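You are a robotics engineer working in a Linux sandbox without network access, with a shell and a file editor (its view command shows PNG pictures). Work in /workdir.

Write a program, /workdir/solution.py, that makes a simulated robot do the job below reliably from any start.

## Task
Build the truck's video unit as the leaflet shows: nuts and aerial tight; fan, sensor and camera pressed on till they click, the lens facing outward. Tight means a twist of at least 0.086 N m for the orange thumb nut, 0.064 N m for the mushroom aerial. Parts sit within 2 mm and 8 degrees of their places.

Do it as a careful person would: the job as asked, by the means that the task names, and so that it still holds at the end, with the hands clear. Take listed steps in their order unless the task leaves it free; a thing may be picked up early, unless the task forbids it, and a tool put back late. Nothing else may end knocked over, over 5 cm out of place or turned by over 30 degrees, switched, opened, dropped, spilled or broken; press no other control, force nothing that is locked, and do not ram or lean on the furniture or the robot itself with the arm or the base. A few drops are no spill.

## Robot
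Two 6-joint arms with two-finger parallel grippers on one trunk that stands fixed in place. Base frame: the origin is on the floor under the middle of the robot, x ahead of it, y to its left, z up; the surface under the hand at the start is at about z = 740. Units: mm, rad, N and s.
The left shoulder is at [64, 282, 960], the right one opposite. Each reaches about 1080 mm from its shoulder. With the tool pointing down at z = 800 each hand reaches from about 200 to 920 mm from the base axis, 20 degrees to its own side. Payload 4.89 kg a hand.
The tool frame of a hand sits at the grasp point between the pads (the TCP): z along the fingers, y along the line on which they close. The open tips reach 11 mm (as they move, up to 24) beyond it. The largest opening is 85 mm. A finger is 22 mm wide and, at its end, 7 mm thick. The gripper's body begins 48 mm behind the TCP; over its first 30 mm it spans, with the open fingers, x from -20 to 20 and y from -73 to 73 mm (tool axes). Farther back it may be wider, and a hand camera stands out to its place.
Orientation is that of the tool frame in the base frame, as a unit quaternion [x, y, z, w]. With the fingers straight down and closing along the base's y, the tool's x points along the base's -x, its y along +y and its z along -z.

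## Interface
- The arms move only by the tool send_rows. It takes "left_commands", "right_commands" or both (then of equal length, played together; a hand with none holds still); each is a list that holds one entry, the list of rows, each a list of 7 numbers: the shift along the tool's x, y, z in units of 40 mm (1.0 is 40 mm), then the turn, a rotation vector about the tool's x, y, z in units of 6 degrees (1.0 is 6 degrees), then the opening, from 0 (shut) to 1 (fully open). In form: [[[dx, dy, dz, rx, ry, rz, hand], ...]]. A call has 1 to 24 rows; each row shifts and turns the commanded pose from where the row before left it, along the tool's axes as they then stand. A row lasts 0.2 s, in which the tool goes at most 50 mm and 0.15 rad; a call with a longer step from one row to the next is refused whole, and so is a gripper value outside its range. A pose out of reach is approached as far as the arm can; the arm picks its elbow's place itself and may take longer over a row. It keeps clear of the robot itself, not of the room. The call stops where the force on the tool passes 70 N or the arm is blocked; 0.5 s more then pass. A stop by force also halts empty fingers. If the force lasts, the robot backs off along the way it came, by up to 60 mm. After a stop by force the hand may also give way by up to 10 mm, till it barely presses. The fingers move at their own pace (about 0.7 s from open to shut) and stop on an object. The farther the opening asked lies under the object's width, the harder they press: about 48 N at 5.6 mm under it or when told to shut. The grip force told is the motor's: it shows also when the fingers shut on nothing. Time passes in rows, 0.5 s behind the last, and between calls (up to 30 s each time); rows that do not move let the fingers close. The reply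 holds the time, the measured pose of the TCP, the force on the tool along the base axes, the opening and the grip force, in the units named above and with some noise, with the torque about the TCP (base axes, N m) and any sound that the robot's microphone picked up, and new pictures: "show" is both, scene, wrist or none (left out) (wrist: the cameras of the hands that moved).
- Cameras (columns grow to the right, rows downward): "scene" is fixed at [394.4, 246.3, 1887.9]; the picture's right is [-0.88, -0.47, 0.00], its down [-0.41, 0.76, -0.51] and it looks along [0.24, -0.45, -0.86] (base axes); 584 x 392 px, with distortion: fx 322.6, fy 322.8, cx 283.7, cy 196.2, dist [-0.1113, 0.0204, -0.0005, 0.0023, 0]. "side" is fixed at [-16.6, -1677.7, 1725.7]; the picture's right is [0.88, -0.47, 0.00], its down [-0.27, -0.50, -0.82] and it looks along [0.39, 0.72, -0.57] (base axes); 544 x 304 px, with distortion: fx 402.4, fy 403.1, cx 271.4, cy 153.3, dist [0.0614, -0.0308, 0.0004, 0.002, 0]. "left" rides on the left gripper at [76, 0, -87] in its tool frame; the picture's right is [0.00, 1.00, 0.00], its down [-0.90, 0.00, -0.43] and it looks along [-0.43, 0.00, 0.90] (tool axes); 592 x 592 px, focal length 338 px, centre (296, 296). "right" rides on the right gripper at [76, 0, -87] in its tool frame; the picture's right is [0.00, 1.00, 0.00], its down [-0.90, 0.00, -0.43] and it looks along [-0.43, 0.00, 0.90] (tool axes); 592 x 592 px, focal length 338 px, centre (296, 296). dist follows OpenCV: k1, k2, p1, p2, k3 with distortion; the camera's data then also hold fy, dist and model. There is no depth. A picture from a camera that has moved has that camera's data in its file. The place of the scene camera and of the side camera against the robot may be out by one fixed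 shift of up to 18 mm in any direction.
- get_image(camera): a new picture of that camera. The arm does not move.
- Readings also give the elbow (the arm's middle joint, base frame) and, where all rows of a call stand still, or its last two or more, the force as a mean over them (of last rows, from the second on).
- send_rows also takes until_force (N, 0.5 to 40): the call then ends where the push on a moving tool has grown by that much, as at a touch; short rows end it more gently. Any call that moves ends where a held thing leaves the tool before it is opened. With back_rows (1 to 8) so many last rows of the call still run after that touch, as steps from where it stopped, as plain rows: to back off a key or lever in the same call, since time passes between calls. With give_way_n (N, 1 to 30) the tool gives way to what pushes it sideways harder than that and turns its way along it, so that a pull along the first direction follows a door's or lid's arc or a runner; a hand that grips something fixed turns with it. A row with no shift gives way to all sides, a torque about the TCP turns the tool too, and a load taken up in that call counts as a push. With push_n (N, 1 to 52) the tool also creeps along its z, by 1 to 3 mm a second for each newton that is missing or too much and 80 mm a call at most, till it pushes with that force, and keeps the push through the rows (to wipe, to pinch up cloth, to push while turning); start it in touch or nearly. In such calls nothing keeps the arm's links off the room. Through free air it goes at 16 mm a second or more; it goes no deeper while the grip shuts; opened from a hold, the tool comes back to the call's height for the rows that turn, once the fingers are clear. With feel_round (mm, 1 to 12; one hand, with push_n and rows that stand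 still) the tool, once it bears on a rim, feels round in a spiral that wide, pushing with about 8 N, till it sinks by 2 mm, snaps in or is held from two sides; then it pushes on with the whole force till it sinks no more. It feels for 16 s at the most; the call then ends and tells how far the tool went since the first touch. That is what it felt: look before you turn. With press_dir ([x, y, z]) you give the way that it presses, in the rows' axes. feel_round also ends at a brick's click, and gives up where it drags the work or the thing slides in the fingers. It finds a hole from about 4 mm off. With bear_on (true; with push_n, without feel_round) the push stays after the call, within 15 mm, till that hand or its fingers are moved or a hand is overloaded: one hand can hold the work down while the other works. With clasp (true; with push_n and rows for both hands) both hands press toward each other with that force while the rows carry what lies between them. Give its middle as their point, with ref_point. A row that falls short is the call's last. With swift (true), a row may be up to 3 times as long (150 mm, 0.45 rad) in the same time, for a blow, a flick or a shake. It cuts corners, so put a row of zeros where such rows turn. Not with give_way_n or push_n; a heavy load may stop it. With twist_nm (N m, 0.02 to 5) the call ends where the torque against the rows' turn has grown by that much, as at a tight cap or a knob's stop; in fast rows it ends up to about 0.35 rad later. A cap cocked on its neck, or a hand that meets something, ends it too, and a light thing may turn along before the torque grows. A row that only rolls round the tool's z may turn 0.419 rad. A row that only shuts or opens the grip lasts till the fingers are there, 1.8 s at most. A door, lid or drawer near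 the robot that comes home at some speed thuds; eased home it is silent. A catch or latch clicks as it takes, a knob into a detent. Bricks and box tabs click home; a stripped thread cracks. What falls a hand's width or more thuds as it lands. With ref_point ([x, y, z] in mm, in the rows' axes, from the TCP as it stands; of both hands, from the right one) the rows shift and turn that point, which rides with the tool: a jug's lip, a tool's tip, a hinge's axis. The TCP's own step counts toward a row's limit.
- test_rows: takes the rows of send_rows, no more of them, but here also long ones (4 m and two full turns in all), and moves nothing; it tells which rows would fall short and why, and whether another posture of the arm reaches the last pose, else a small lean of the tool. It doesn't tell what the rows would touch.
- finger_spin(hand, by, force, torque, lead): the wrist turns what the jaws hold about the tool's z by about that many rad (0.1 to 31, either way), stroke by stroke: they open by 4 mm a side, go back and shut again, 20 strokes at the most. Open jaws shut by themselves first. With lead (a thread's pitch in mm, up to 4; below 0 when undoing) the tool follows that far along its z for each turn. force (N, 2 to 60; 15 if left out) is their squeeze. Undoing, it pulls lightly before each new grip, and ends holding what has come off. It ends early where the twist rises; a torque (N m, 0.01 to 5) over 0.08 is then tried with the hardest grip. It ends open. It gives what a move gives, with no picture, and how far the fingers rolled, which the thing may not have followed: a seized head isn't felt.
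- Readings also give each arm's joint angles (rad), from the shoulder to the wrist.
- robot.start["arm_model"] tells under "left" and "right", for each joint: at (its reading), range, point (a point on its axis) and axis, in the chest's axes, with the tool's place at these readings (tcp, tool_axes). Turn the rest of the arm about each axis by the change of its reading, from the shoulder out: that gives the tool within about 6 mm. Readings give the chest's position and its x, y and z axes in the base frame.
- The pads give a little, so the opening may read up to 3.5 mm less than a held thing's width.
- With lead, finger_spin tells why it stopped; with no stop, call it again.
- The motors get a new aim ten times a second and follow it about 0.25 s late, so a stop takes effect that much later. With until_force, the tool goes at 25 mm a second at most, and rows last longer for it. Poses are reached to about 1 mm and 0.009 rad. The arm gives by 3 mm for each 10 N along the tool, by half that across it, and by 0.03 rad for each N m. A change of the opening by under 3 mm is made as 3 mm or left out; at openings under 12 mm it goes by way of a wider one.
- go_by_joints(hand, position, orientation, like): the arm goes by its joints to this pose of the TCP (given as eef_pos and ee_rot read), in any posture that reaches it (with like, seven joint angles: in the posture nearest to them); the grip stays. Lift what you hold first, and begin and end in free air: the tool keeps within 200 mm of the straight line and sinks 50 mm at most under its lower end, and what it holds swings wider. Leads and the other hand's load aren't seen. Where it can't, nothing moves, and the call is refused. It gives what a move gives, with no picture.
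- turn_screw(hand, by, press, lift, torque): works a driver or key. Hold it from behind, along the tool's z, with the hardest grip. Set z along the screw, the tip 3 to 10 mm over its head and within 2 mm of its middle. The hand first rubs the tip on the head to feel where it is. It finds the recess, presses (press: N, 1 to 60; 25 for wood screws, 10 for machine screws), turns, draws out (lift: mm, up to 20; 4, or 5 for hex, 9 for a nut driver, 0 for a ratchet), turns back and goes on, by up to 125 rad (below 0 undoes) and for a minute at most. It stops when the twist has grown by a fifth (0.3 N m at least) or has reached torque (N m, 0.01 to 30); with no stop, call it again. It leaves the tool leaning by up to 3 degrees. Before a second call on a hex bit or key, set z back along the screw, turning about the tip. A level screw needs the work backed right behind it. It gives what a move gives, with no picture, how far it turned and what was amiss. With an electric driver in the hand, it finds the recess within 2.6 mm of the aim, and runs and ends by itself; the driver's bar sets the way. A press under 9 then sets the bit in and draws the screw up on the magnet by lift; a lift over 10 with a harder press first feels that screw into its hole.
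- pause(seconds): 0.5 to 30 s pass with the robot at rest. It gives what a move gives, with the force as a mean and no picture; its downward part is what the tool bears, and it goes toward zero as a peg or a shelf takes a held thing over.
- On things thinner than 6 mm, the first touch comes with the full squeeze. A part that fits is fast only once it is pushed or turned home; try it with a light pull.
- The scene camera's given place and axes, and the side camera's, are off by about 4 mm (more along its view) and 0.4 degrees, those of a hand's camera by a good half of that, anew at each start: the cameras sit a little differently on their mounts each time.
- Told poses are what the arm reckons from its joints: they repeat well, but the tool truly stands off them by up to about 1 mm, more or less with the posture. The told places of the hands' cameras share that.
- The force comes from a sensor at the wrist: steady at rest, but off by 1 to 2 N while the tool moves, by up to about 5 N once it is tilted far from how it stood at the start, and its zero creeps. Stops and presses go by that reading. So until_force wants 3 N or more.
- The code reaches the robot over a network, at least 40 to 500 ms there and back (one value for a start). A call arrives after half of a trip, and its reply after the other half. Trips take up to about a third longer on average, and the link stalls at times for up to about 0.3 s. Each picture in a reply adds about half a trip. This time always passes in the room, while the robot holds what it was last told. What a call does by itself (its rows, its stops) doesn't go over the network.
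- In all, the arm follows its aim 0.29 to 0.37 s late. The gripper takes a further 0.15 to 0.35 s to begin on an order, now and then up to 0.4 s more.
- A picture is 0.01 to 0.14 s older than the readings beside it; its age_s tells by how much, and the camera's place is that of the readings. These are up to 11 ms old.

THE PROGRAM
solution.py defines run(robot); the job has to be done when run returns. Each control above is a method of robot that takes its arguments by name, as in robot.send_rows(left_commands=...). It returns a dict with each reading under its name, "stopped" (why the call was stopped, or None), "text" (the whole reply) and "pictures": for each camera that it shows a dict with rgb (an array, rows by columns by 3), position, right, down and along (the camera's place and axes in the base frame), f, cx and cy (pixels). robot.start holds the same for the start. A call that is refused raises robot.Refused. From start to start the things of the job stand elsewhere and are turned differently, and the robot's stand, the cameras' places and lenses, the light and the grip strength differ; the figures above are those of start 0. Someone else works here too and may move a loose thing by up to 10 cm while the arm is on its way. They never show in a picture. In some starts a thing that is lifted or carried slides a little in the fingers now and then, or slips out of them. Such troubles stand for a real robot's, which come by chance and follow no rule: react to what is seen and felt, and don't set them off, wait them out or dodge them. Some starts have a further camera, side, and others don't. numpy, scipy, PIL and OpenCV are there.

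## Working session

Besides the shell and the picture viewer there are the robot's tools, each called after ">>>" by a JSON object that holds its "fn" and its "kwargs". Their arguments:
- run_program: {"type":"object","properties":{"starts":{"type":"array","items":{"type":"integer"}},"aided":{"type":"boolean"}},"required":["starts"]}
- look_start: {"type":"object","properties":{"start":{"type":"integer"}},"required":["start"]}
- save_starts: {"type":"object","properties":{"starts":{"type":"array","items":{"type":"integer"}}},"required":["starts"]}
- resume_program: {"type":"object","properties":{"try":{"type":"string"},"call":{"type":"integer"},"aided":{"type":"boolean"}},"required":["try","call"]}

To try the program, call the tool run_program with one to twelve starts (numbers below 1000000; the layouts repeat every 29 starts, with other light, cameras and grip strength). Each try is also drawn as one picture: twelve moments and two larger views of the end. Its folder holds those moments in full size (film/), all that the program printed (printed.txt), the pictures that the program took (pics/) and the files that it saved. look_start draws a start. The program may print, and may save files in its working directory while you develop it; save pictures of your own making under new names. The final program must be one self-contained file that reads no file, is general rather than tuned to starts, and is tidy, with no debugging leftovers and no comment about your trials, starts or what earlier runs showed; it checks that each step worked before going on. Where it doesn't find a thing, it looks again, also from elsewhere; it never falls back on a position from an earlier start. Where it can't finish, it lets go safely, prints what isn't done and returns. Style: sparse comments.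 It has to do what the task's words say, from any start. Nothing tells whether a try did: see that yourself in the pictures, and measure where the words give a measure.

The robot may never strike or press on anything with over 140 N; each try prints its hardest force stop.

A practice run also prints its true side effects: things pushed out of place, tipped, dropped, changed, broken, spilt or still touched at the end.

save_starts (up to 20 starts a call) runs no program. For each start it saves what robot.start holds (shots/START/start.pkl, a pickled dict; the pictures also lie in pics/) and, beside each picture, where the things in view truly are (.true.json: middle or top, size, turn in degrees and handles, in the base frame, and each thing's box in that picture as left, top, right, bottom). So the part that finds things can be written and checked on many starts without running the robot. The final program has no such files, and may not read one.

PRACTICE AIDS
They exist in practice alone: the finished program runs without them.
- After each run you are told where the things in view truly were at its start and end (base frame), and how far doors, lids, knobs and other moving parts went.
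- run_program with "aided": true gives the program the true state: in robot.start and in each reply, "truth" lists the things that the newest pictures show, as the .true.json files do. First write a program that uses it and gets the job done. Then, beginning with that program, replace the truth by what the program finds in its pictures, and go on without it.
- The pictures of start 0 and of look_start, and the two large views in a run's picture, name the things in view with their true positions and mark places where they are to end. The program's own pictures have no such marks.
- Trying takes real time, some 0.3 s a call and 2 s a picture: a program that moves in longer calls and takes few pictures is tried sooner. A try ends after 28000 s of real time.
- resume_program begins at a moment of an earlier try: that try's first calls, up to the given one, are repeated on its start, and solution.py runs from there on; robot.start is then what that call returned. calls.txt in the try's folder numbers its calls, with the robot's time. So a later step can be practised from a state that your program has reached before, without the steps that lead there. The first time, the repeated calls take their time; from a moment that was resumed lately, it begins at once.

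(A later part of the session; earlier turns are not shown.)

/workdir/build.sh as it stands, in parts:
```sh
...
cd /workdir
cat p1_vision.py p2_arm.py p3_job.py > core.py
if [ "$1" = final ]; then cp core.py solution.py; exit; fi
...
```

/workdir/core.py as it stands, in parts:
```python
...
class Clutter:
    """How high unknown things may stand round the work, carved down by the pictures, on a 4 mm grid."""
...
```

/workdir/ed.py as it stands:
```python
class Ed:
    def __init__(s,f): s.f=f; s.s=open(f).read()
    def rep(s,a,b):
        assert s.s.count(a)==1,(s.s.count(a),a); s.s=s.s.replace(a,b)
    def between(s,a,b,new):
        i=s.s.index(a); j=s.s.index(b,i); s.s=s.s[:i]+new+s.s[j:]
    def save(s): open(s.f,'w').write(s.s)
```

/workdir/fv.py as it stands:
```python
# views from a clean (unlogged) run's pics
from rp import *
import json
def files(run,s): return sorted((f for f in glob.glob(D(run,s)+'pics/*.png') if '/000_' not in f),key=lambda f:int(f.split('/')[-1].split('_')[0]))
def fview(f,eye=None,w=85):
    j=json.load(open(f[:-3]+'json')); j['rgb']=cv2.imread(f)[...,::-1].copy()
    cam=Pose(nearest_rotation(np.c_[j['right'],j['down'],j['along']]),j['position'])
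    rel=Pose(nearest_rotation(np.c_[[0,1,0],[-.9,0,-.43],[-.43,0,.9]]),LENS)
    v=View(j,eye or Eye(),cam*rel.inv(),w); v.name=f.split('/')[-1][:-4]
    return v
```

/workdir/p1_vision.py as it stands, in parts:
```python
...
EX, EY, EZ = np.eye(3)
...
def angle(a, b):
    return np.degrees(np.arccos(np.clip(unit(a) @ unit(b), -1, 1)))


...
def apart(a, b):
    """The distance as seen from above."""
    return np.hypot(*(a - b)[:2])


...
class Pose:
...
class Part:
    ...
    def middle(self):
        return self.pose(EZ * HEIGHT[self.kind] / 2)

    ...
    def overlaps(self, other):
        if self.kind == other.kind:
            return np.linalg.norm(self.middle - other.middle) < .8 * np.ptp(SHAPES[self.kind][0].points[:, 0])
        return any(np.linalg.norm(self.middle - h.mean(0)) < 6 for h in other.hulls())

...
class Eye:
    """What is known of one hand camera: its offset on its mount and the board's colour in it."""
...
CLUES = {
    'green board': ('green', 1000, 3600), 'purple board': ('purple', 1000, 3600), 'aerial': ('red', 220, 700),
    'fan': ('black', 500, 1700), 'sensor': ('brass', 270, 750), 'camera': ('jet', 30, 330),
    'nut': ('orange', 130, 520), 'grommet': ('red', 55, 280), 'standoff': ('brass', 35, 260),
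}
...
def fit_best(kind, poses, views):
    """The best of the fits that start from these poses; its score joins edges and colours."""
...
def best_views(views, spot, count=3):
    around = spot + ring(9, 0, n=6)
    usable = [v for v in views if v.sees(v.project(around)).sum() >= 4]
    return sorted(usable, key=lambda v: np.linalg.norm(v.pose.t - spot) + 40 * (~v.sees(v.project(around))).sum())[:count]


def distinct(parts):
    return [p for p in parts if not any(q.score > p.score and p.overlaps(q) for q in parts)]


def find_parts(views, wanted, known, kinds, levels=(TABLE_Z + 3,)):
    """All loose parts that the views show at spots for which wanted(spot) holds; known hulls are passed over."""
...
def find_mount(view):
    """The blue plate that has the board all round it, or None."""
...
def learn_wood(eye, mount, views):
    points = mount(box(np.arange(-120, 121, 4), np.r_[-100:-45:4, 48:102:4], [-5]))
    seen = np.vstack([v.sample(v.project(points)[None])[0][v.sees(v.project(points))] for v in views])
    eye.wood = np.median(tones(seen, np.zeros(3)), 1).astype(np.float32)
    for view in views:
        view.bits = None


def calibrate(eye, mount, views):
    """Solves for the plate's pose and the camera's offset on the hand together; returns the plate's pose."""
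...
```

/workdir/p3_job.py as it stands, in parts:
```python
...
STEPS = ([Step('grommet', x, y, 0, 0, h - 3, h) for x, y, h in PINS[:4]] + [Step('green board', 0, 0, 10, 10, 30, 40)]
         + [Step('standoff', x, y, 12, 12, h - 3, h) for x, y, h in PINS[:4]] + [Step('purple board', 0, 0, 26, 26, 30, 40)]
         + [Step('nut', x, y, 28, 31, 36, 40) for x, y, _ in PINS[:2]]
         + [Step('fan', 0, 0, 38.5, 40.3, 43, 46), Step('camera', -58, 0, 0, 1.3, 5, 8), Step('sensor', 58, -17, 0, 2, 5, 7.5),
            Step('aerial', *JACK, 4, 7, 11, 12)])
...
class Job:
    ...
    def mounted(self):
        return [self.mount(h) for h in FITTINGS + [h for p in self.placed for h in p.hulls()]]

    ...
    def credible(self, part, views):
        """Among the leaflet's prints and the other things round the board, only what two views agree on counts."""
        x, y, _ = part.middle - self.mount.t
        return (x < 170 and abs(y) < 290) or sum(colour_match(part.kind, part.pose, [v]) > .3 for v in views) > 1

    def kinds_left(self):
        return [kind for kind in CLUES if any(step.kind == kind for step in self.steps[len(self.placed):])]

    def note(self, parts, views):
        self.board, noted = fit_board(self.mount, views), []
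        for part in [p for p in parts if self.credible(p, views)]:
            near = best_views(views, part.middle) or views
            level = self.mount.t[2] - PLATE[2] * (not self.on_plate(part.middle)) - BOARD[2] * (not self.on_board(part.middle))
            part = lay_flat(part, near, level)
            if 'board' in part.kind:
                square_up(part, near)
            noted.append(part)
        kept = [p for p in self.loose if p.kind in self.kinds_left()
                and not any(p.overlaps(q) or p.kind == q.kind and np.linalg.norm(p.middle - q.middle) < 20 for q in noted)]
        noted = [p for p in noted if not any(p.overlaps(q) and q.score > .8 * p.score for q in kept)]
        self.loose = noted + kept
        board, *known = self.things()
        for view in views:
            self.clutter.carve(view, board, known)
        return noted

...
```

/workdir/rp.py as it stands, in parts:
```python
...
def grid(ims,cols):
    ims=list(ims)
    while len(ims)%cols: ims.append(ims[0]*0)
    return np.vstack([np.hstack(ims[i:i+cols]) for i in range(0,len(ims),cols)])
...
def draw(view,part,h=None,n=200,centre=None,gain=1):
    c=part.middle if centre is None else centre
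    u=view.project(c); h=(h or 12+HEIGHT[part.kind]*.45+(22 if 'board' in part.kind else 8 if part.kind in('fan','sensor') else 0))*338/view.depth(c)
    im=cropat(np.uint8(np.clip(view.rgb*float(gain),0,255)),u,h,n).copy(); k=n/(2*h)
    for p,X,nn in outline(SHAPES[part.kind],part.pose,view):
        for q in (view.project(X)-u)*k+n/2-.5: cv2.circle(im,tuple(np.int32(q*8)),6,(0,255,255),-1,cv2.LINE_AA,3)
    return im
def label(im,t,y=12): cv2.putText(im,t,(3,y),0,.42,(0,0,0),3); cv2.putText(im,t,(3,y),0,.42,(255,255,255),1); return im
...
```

```bash
cd /workdir && cat > a2.py <<'EOF'
from fv import *
F=files('022',211); c=np.array([761,-35,750.])
eyes={'right':Eye(),'left':Eye()}
mount=find_mount(fview(F[0],eyes['right']))
job=object.__new__(Job); job.placed=[]; job.loose=[]; job.steps=list(STEPS); job.clutter=Clutter(mount.t)
def show(t): print(t,[(p.kind,p.middle.round().tolist(),round(p.score,2),int(angle(p.axis,EZ))) for p in job.loose if apart(p.middle,c)<70])
def V(fs): return [fview(f,eyes[f.split('_')[-1][:-4]]) for f in fs]
def survey(vs):
    found=find_parts(vs,job.in_bounds,job.mounted(),job.kinds_left())
    print('  found',[(p.kind,p.middle.round().tolist(),round(p.score,2),job.credible(p,vs)) for p in found if apart(p.middle,c)<70])
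    job.note(found,vs); show(vs[-1].name)
for side,a in (('right',1),('left',10)):
    vs=V(F[a:a+5]); learn_wood(eyes[side],mount,vs); job.mount=mount=calibrate(eyes[side],mount,vs); print(side,mount.t)
    survey(vs[2:3]+V(F[a+5:a+9]))
print([(i,f.split('/')[-1]) for i,f in enumerate(F[19:130],19)])
job.placed=[Part('grommet',Pose(np.eye(3),[s.x,s.y,0])) for s in STEPS[:4]]
for lo,hi in ((40,46),(48,54),(56,62),(64,70)):
    survey(V(F[lo:hi]))
EOF
python a2.py
```

```text
right [664.51  55.3  750.62]
  found [('green board', [760.0, -34.0, 752.0], np.float64(0.36), np.True_)]
044_right [('green board', [760.0, -34.0, 752.0], np.float64(0.35), 0)]
left [664.94  54.04 750.96]
  found [('green board', [761.0, -36.0, 752.0], np.float64(0.25), np.True_)]
079_left [('green board', [761.0, -36.0, 752.0], np.float64(0.24), 0)]
[(19, '083_left.png'), (20, '086_left.png'), (21, '097_left.png'), (22, '101_left.png'), (23, '105_left.png'), (24, '108_left.png'), (25, '118_left.png'), (26, '134_left.png'), (27, '138_left.png'), (28, '142_left.png'), (29, '152_left.png'), (30, '170_left.png'), (31, '173_left.png'), (32, '176_left.png'), (33, '185_left.png'), (34, '196_left.png'), (35, '200_left.png'), (36, '203_left.png'), (37, '214_left.png'), (38, '227_left.png'), (39, '230_left.png'), (40, '233_left.png'), (41, '237_left.png'), (42, '240_left.png'), (43, '243_left.png'), (44, '246_left.png'), (45, '250_left.png'), (46, '253_left.png'), (47, '258_right.png'), (48, '262_right.png'), (49, '265_right.png'), (50, '268_right.png'), (51, '271_right.png'), (52, '274_right.png'), (53, '278_right.png'), (54, '281_right.png'), (55, '284_right.png'), (56, '287_right.png'), (57, '290_right.png'), (58, '293_right.png'), (59, '297_right.png'), (60, '300_right.png'), (61, '303_right.png'), (62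, '306_right.png'), (63, '312_left.png'), (64, '315_left.png'), (65, '318_left.png'), (66, '321_left.png'), (67, '325_left.png'), (68, '328_left.png'), (69, '331_left.png'), (70, '334_left.png'), (71, '337_left.png'), (72, '341_left.png'), (73, '344_left.png'), (74, '347_left.png'), (75, '350_left.png'), (76, '353_left.png'), (77, '357_left.png'), (78, '360_left.png'), (79, '365_right.png'), (80, '368_right.png'), (81, '371_right.png'), (82, '374_right.png'), (83, '378_right.png'), (84, '381_right.png'), (85, '384_right.png'), (86, '387_right.png'), (87, '390_right.png'), (88, '393_right.png'), (89, '397_right.png'), (90, '400_right.png'), (91, '403_right.png'), (92, '406_right.png'), (93, '409_right.png'), (94, '412_right.png'), (95, '418_left.png'), (96, '421_left.png'), (97, '424_left.png'), (98, '427_left.png'), (99, '430_left.png'), (100, '433_left.png'), (101, '437_left.png'), (102, '440_left.png'), (103, '444_left.png'), (104, '447_left.png'), (105, '450_left.png'), (106, '453_left.png'), (107, '456_left.png'), (108, '459_left.png'), (109, '462_left.png'), (110, '466_left.png'), (111, '469_left.png'), (112, '472_left.png'), (113, '475_left.png'), (114, '478_left.png'), (115, '483_right.png'), (116, '487_right.png'), (117, '490_right.png'), (118, '493_right.png'), (119, '496_right.png'), (120, '499_right.png'), (121, '502_right.png'), (122, '505_right.png'), (123, '508_right.png'), (124, '511_right.png'), (125, '515_right.png'), (126, '518_right.png'), (127, '521_right.png'), (128, '524_right.png'), (129, '527_right.png')]
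  found [('green board', [761.0, -35.0, 753.0], np.float64(0.27), np.True_)]
250_left [('green board', [761.0, -36.0, 752.0], np.float64(0.27), 0)]
  found [('green board', [761.0, -35.0, 751.0], np.float64(0.35), np.True_)]
278_right [('green board', [760.0, -34.0, 752.0], np.float64(0.31), 0)]
  found [('green board', [761.0, -35.0, 752.0], np.float64(0.31), np.True_)]
303_right [('green board', [761.0, -34.0, 752.0], np.float64(0.3), 0)]
  found [('green board', [761.0, -36.0, 753.0], np.float64(0.21), np.True_)]
331_left [('green board', [761.0, -36.0, 752.0], np.float64(0.2), 0)]
```

```bash
cd /workdir && cat > a3.py <<'EOF'
from fv import *
F=files('022',211); c=np.array([761,-35,750.])
eyes={'right':Eye(),'left':Eye()}
for i in range(19,48):
    v=fview(F[i]); print(i,v.name,v.tool.t.round(),v.tool([68,0,0]).round(),int(angle(v.tool.R[:,2],-EZ)))
EOF
python a3.py; grep -v "^ " runs/022_start211/calls.txt | sed -n 205,240p | cut -c1-160
```

```text
19 083_left [602. 171. 847.] [534. 171. 847.] 0
20 086_left [533. 142. 847.] [465. 142. 847.] 0
21 097_left [524. 126. 892.] [456. 126. 892.] 0
22 101_left [604. 217. 892.] [536. 216. 892.] 0
23 105_left [544. 160. 847.] [476. 159. 847.] 0
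24 108_left [476. 129. 847.] [408. 129. 847.] 0
25 118_left [706.  54. 834.] [638.  54. 834.] 0
26 134_left [654.  73. 833.] [586.  73. 833.] 0
27 138_left [802. 293. 852.] [734. 293. 852.] 0
28 142_left [735. 265. 848.] [667. 265. 848.] 0
29 152_left [706.  46. 835.] [638.  57. 835.] 0
30 170_left [693.  32. 832.] [625.  33. 832.] 0
31 173_left [822. 181. 847.] [754. 181. 847.] 0
32 176_left [754. 151. 847.] [686. 152. 847.] 0
33 185_left [706.  53. 834.] [638.  53. 834.] 0
34 196_left [694.  73. 832.] [626.  73. 832.] 0
35 200_left [647. -46. 847.] [579. -46. 847.] 0
36 203_left [579. -76. 846.] [511. -76. 847.] 0
37 214_left [672.  13. 834.] [659.  80. 834.] 0
38 227_left [645.  24. 833.] [645.  92. 833.] 0
39 230_left [595.  74. 893.] [527.  74. 893.] 0
40 233_left [595. 224. 893.] [527. 224. 892.] 0
41 237_left [596. 354. 893.] [528. 354. 893.] 0
42 240_left [725. 353. 893.] [657. 353. 893.] 0
43 243_left [725. 223. 893.] [657. 223. 893.] 0
44 246_left [725.  73. 893.] [657.  73. 893.] 0
45 250_left [732.  93. 873.] [664.  93. 873.] 0
46 253_left [664.  63. 873.] [596.  64. 873.] 0
47 258_right [552.  34. 891.] [493.   0. 892.] 0
205 290.0 s get_image
206 292.4 s send_rows
207 293.6 s pause
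208 293.8 s get_image
209 295.4 s send_rows
210 296.6 s pause
211 296.8 s get_image
212 298.5 s send_rows
213 299.7 s pause
214 299.9 s get_image
215 307.7 s send_rows
216 308.9 s pause
217 309.1 s get_image
218 310.4 s send_rows
219 311.6 s pause
220 311.8 s get_image
221 314.8 s send_rows
222 317.8 s send_rows
223 321.9 s send_rows
224 323.1 s pause
225 323.3 s get_image
226 325.1 s send_rows
227 326.3 s pause
228 326.5 s get_image
229 328.2 s send_rows
230 329.4 s pause
231 329.5 s get_image
232 331.2 s send_rows
233 332.4 s pause
234 332.6 s get_image
235 334.1 s send_rows
236 335.2 s pause
237 335.4 s get_image
238 337.1 s send_rows
239 338.3 s pause
240 338.5 s get_image
```

```bash
cd /workdir && cat > a2.py <<'EOF'
from fv import *
F=files('022',211); c=np.array([761,-35,750.])
eyes={'right':Eye(),'left':Eye()}
mount=find_mount(fview(F[0],eyes['right']))
job=object.__new__(Job); job.placed=[]; job.loose=[]; job.steps=list(STEPS); job.clutter=Clutter(mount.t)
def show(t): print(t,[(p.kind,p.middle.round().tolist(),round(float(p.score),2),int(angle(p.axis,EZ))) for p in job.loose if apart(p.middle,c)<70])
def V(fs): return [fview(f,eyes[f.split('_')[-1][:-4]]) for f in fs]
def survey(vs):
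    found=find_parts(vs,job.in_bounds,job.mounted(),job.kinds_left())
    print('  found',[(p.kind,p.middle.round().tolist(),round(float(p.score),2),job.credible(p,vs)) for p in found if apart(p.middle,c)<70])
    job.note(found,vs); show(vs[-1].name)
def inspect(i,kind):
    vs=V(F[i:i+2]); job.close_views=lambda spot: vs
    spot=np.r_[vs[0].tool([-68*-1,0,0])[:2],750]
    job.inspect(spot,kind); show('inspect %s %s'%(vs[0].name,spot.round()))
for side,a in (('right',1),('left',10)):
    vs=V(F[a:a+5]); learn_wood(eyes[side],mount,vs); job.mount=mount=calibrate(eyes[side],mount,vs); print(side,mount.t)
    survey(vs[2:3]+V(F[a+5:a+9]))
inspect(19,'grommet'); survey(V(F[21:23])); 
for i in (23,27,31,35): inspect(i,'grommet')
job.placed=[Part('grommet',Pose(np.eye(3),[s.x,s.y,0])) for s in STEPS[:4]]
for lo in range(39,130,8):
    survey(V(F[lo:lo+6])); inspect(lo+6,'green board')
EOF
python a2.py
```

```text
right [664.51  55.3  750.62]
  found [('green board', [760.0, -34.0, 752.0], 0.36, np.True_)]
044_right [('green board', [760.0, -34.0, 752.0], 0.35, 0)]
left [664.94  54.04 750.96]
  found [('green board', [761.0, -36.0, 752.0], 0.25, np.True_)]
079_left [('green board', [761.0, -36.0, 752.0], 0.24, 0)]
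inspect 083_left [534. 171. 750.] [('green board', [761.0, -36.0, 752.0], 0.24, 0)]
  found [('camera', [766.0, -41.0, 765.0], 0.34, np.True_)]
101_left [('camera', [766.0, -41.0, 765.0], 0.34, 71)]
inspect 105_left [476. 159. 750.] [('camera', [766.0, -41.0, 765.0], 0.34, 71)]
inspect 138_left [734. 293. 750.] [('camera', [766.0, -41.0, 765.0], 0.34, 71)]
inspect 173_left [754. 181. 750.] [('camera', [766.0, -41.0, 765.0], 0.34, 71)]
inspect 200_left [579. -46. 750.] [('camera', [766.0, -41.0, 765.0], 0.34, 71)]
  found [('green board', [761.0, -35.0, 753.0], 0.26, np.True_)]
246_left [('camera', [766.0, -41.0, 765.0], 0.34, 71)]
inspect 250_left [664.  93. 750.] [('camera', [766.0, -41.0, 765.0], 0.34, 71)]
  found [('green board', [760.0, -35.0, 752.0], 0.36, np.True_)]
274_right [('camera', [766.0, -41.0, 765.0], 0.34, 71)]
inspect 278_right [666.  14. 750.] [('camera', [766.0, -41.0, 765.0], 0.34, 71)]
  found [('green board', [760.0, -34.0, 752.0], 0.35, np.True_)]
300_right [('camera', [766.0, -41.0, 765.0], 0.34, 71)]
inspect 303_right [666.  93. 750.] [('camera', [766.0, -41.0, 765.0], 0.34, 71)]
  found [('green board', [761.0, -36.0, 753.0], 0.18, np.True_)]
328_left [('camera', [766.0, -41.0, 765.0], 0.34, 71)]
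inspect 331_left [664.  16. 750.] [('camera', [766.0, -41.0, 765.0], 0.34, 71)]
  found [('green board', [761.0, -35.0, 753.0], 0.19, np.True_)]
353_left [('camera', [766.0, -41.0, 765.0], 0.34, 71)]
inspect 357_left [663.  94. 750.] [('camera', [766.0, -41.0, 765.0], 0.34, 71)]
  found [('green board', [760.0, -34.0, 752.0], 0.37, np.True_)]
381_right [('camera', [766.0, -41.0, 765.0], 0.34, 71)]
inspect 384_right [665.  13. 750.] [('camera', [766.0, -41.0, 765.0], 0.34, 71)]
  found [('green board', [760.0, -34.0, 752.0], 0.35, np.True_)]
406_right [('camera', [766.0, -41.0, 765.0], 0.34, 71)]
inspect 409_right [666.  93. 750.] [('camera', [766.0, -41.0, 765.0], 0.34, 71)]
  found [('green board', [761.0, -36.0, 753.0], 0.26, np.True_)]
433_left [('camera', [766.0, -41.0, 765.0], 0.34, 71)]
inspect 437_left [663.  15. 750.] [('camera', [766.0, -41.0, 765.0], 0.34, 71)]
  found [('green board', [761.0, -36.0, 752.0], 0.29, np.True_)]
459_left [('camera', [766.0, -41.0, 765.0], 0.34, 71)]
inspect 462_left [525. 354. 750.] [('camera', [766.0, -41.0, 765.0], 0.34, 71)]
  found [('green board', [761.0, -35.0, 754.0], 0.25, np.True_)]
487_right [('camera', [766.0, -41.0, 765.0], 0.34, 71)]
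inspect 490_right [ 490. -280.  750.] [('camera', [766.0, -41.0, 765.0], 0.34, 71)]
  found [('green board', [761.0, -34.0, 752.0], 0.4, np.True_)]
511_right [('camera', [766.0, -41.0, 765.0], 0.34, 71)]
inspect 515_right [ 490. -279.  750.] [('camera', [766.0, -41.0, 765.0], 0.34, 71)]
  found [('green board', [761.0, -34.0, 752.0], 0.35, np.True_)]
539_left [('camera', [766.0, -41.0, 765.0], 0.34, 71)]
inspect 542_left [560. 388. 750.] [('camera', [766.0, -41.0, 765.0], 0.34, 71)]
```

```bash
cd /workdir && cat > a3.py <<'EOF'
from fv import *
F=files('022',211); c=np.array([761,-35,750.])
eyes={'right':Eye(),'left':Eye()}
mount=find_mount(fview(F[0],eyes['right']))
job=object.__new__(Job); job.placed=[]; job.loose=[]; job.steps=list(STEPS); job.clutter=Clutter(mount.t)
def V(fs): return [fview(f,eyes[f.split('_')[-1][:-4]]) for f in fs]
for side,a in (('right',1),('left',10)):
    vs=V(F[a:a+5]); learn_wood(eyes[side],mount,vs); job.mount=mount=calibrate(eyes[side],mount,vs)
    if a==1: gb=[p for p in find_parts(V(F[6:10]),job.in_bounds,job.mounted(),list(CLUES)) if apart(p.middle,c)<30][0]
vs=V(F[21:23])
cam=[p for p in find_parts(vs,job.in_bounds,job.mounted(),list(CLUES)) if apart(p.middle,c)<30][0]
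ims=[]
for lo,hi in ((21,23),(39,45),(47,53),(55,61),(63,69),(71,77)):
    vs=V(F[lo:hi]); near=best_views(vs,c)
    a=fit_best('camera',[cam.pose],near); b=fit_best('green board',[gb.pose],near)
    print([v.name for v in near],[int(np.linalg.norm(v.pose.t-c)) for v in near],'cam %.2f board %.2f'%(a.score,b.score))
    ims+=[label(draw(near[0],a,h=45,n=260),near[0].name),draw(near[0],b,h=45,n=260)]
top=np.hstack([cv2.resize(v.rgb,(520,520)) for v in V(F[21:23])]+[np.zeros((520,520,3),np.uint8)])
save(np.vstack([top,grid(ims,6)]))
print(CLUES)
EOF
python a3.py
```

```text
['101_left'] [412] cam 0.34 board 0.27
['246_left', '230_left', '233_left'] [278, 351, 422] cam 0.20 board 0.25
['274_right', '271_right', '262_right'] [270, 294, 376] cam 0.10 board 0.36
['300_right', '297_right', '287_right'] [270, 294, 376] cam 0.09 board 0.35
['328_left', '312_left', '325_left'] [284, 343, 383] cam 0.14 board 0.18
['353_left', '337_left', '350_left'] [284, 342, 383] cam 0.14 board 0.18
{'green board': ('green', 1000, 3600), 'purple board': ('purple', 1000, 3600), 'aerial': ('red', 220, 700), 'fan': ('black', 500, 1700), 'sensor': ('brass', 270, 750), 'camera': ('jet', 30, 330), 'nut': ('orange', 130, 520), 'grommet': ('red', 55, 280), 'standoff': ('brass', 35, 260)}
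```

View /workdir/v/a.png

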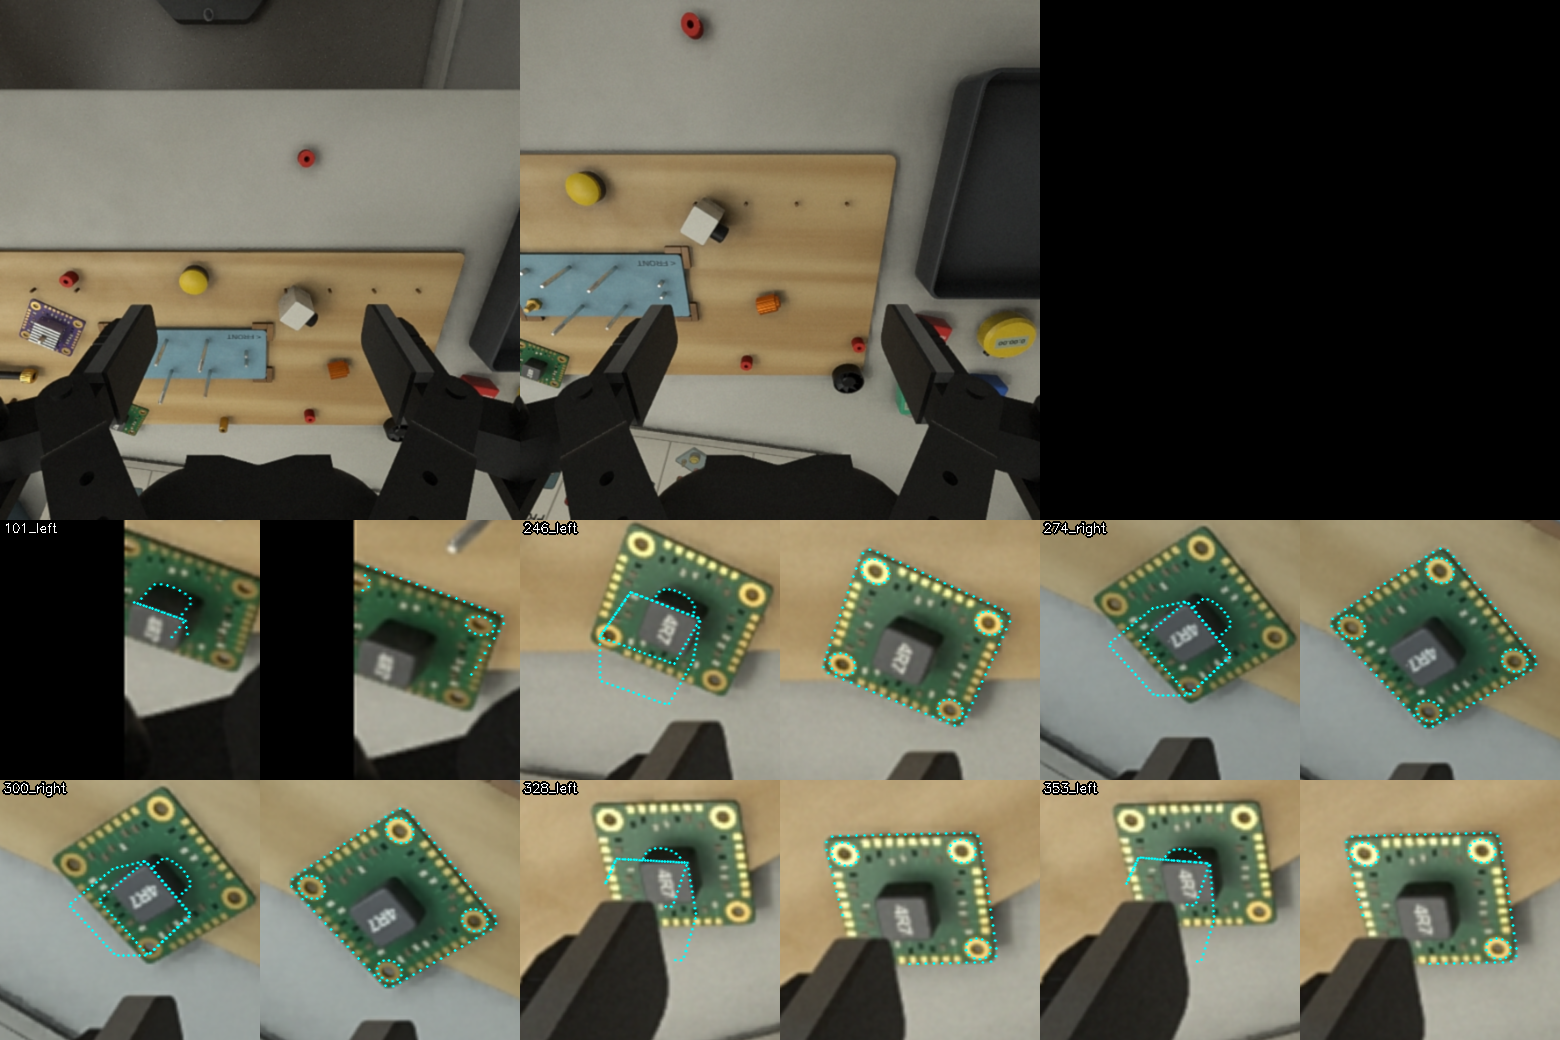

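```bash
cd /workdir && cat > e1.py <<'EOF'
from ed import *
e=Ed('p3_job.py')
e.rep("""        noted = [p for p in noted if not any(p.overlaps(q) and q.score > .8 * p.score for q in kept)]
""","""        noted = [p for p in noted if not any(p.overlaps(q) and borne_out(q, views) > .85 * p.score for q in kept)]
""")
e.save()
e=Ed('p1_vision.py')
e.rep("""def distinct(parts):
""","""def borne_out(part, views):
    \"\"\"An earlier sighting's score, as far as these views bear it out.\"\"\"
    near = best_views(views, part.middle)
    return min(part.score, fit_best(part.kind, [part.pose], near).score) if near else part.score


def distinct(parts):
""")
e.save()
EOF
python e1.py && cat build.sh && ./build.sh 99 && python a2.py 2>&1 | head -24
```

```text
#!/bin/bash
# [CAP=s] [EXTRA=file] build.sh [STOP] [RESUME]   |  build.sh final
cd /workdir
cat p1_vision.py p2_arm.py p3_job.py > core.py
if [ "$1" = final ]; then cp core.py solution.py; exit; fi
{ cat core.py; echo "STOP=${1:-99}; RESUME='${2}'; CAP=${CAP:-2200}"; [ -n "$EXTRA" ] && cat $EXTRA; cat dev.py; } > solution.py
python -c "import ast;ast.parse(open('solution.py').read())"
right [664.51  55.3  750.62]
  found [('green board', [760.0, -34.0, 752.0], 0.36, np.True_)]
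044_right [('green board', [760.0, -34.0, 752.0], 0.35, 0)]
left [664.94  54.04 750.96]
  found [('green board', [761.0, -36.0, 752.0], 0.25, np.True_)]
079_left [('green board', [761.0, -36.0, 752.0], 0.24, 0)]
inspect 083_left [534. 171. 750.] [('green board', [761.0, -36.0, 752.0], 0.24, 0)]
  found [('camera', [766.0, -41.0, 765.0], 0.34, np.True_)]
101_left [('camera', [766.0, -41.0, 765.0], 0.34, 71)]
inspect 105_left [476. 159. 750.] [('camera', [766.0, -41.0, 765.0], 0.34, 71)]
inspect 138_left [734. 293. 750.] [('camera', [766.0, -41.0, 765.0], 0.34, 71)]
inspect 173_left [754. 181. 750.] [('camera', [766.0, -41.0, 765.0], 0.34, 71)]
inspect 200_left [579. -46. 750.] [('camera', [766.0, -41.0, 765.0], 0.34, 71)]
  found [('green board', [761.0, -35.0, 753.0], 0.26, np.True_)]
246_left [('green board', [761.0, -36.0, 752.0], 0.25, 0), ('camera', [766.0, -41.0, 765.0], 0.34, 71)]
inspect 250_left [664.  93. 750.] [('green board', [761.0, -36.0, 752.0], 0.25, 0), ('camera', [766.0, -41.0, 765.0], 0.34, 71)]
  found [('green board', [760.0, -35.0, 752.0], 0.36, np.True_)]
274_right [('green board', [760.0, -35.0, 752.0], 0.34, 0), ('camera', [766.0, -41.0, 765.0], 0.34, 71)]
inspect 278_right [666.  14. 750.] [('green board', [761.0, -34.0, 752.0], 0.38, 0), ('camera', [766.0, -41.0, 765.0], 0.34, 71)]
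  found [('green board', [760.0, -34.0, 752.0], 0.35, np.True_)]
300_right [('green board', [760.0, -34.0, 752.0], 0.33, 0), ('camera', [766.0, -41.0, 765.0], 0.34, 71)]
inspect 303_right [666.  93. 750.] [('green board', [760.0, -34.0, 752.0], 0.33, 0), ('camera', [766.0, -41.0, 765.0], 0.34, 71)]
  found [('green board', [761.0, -36.0, 753.0], 0.18, np.True_)]
328_left [('green board', [762.0, -36.0, 752.0], 0.18, 0), ('camera', [766.0, -41.0, 765.0], 0.34, 71)]
```

```bash
cd /workdir && CAP=2400 ./build.sh 99 && cat summ.py | head -60
```

```text
import re,sys,glob
run=sys.argv[1]
for d in sorted(glob.glob(f'runs/{run}_start*'),key=lambda d:int(d.split('start')[1])):
    if sys.argv[2:] and d.split('start')[1] not in sys.argv[2:]: continue
    out=[];cur=None;inthread=False
    for l in open(d+'/log.txt'):
        s=l.strip()
        if s.startswith('CHECKPOINT'):
            st=int(s.split()[4])
            if cur is None or cur[0]!=st: cur=[st,[]]; out.append(cur)
        if cur is None: continue
        e=cur[1]
        if s.startswith('> thread_on'): inthread=True
        if s.startswith(('> confirm','!!!','> put_aside')): inthread=False
        if s.startswith('> slant'): e.append('sl')
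        if s.startswith('> put_aside'): e.append('aside')
        if s.startswith('> search'): e.append('SEARCH')
        if s.startswith('> find_mount_again'): e.append('FMA')
        if s.startswith('< seat_for'): e.append('^')
        if s.startswith('< sits False'): e.append('n')
        if s.startswith('> press'): e.append('press')
        if inthread and 'feel_round' in s: e.append('FEEL')
        elif inthread and 'push_n=12' in s: e.append('push')
        if inthread and s.startswith('< height'):
            h='%.1f'%float(s.split()[2])
            if e and re.match(r'^-?[\d.]+$',e[-1]): e[-1]=h
            else: e.append(h)
        if 'heard' in s: e.append('['+s.split('heard:')[1].split('|')[0].strip()+(' '+re.search(r'push_n=(\d+)',s).group(1) if 'push_n' in s else '')+']')
        g=re.search(r'rolled: ([-\d.]+)',s)
        if g: e.append('r%.0f'%float(g.group(1)))
        if s.startswith('!!!'): e.append('!'+s[12:]+'!')
    print(d.split('/')[1],' | '.join('%d:%s'%(a,' '.join(b).replace('^ ','^')) for a,b in out))
```

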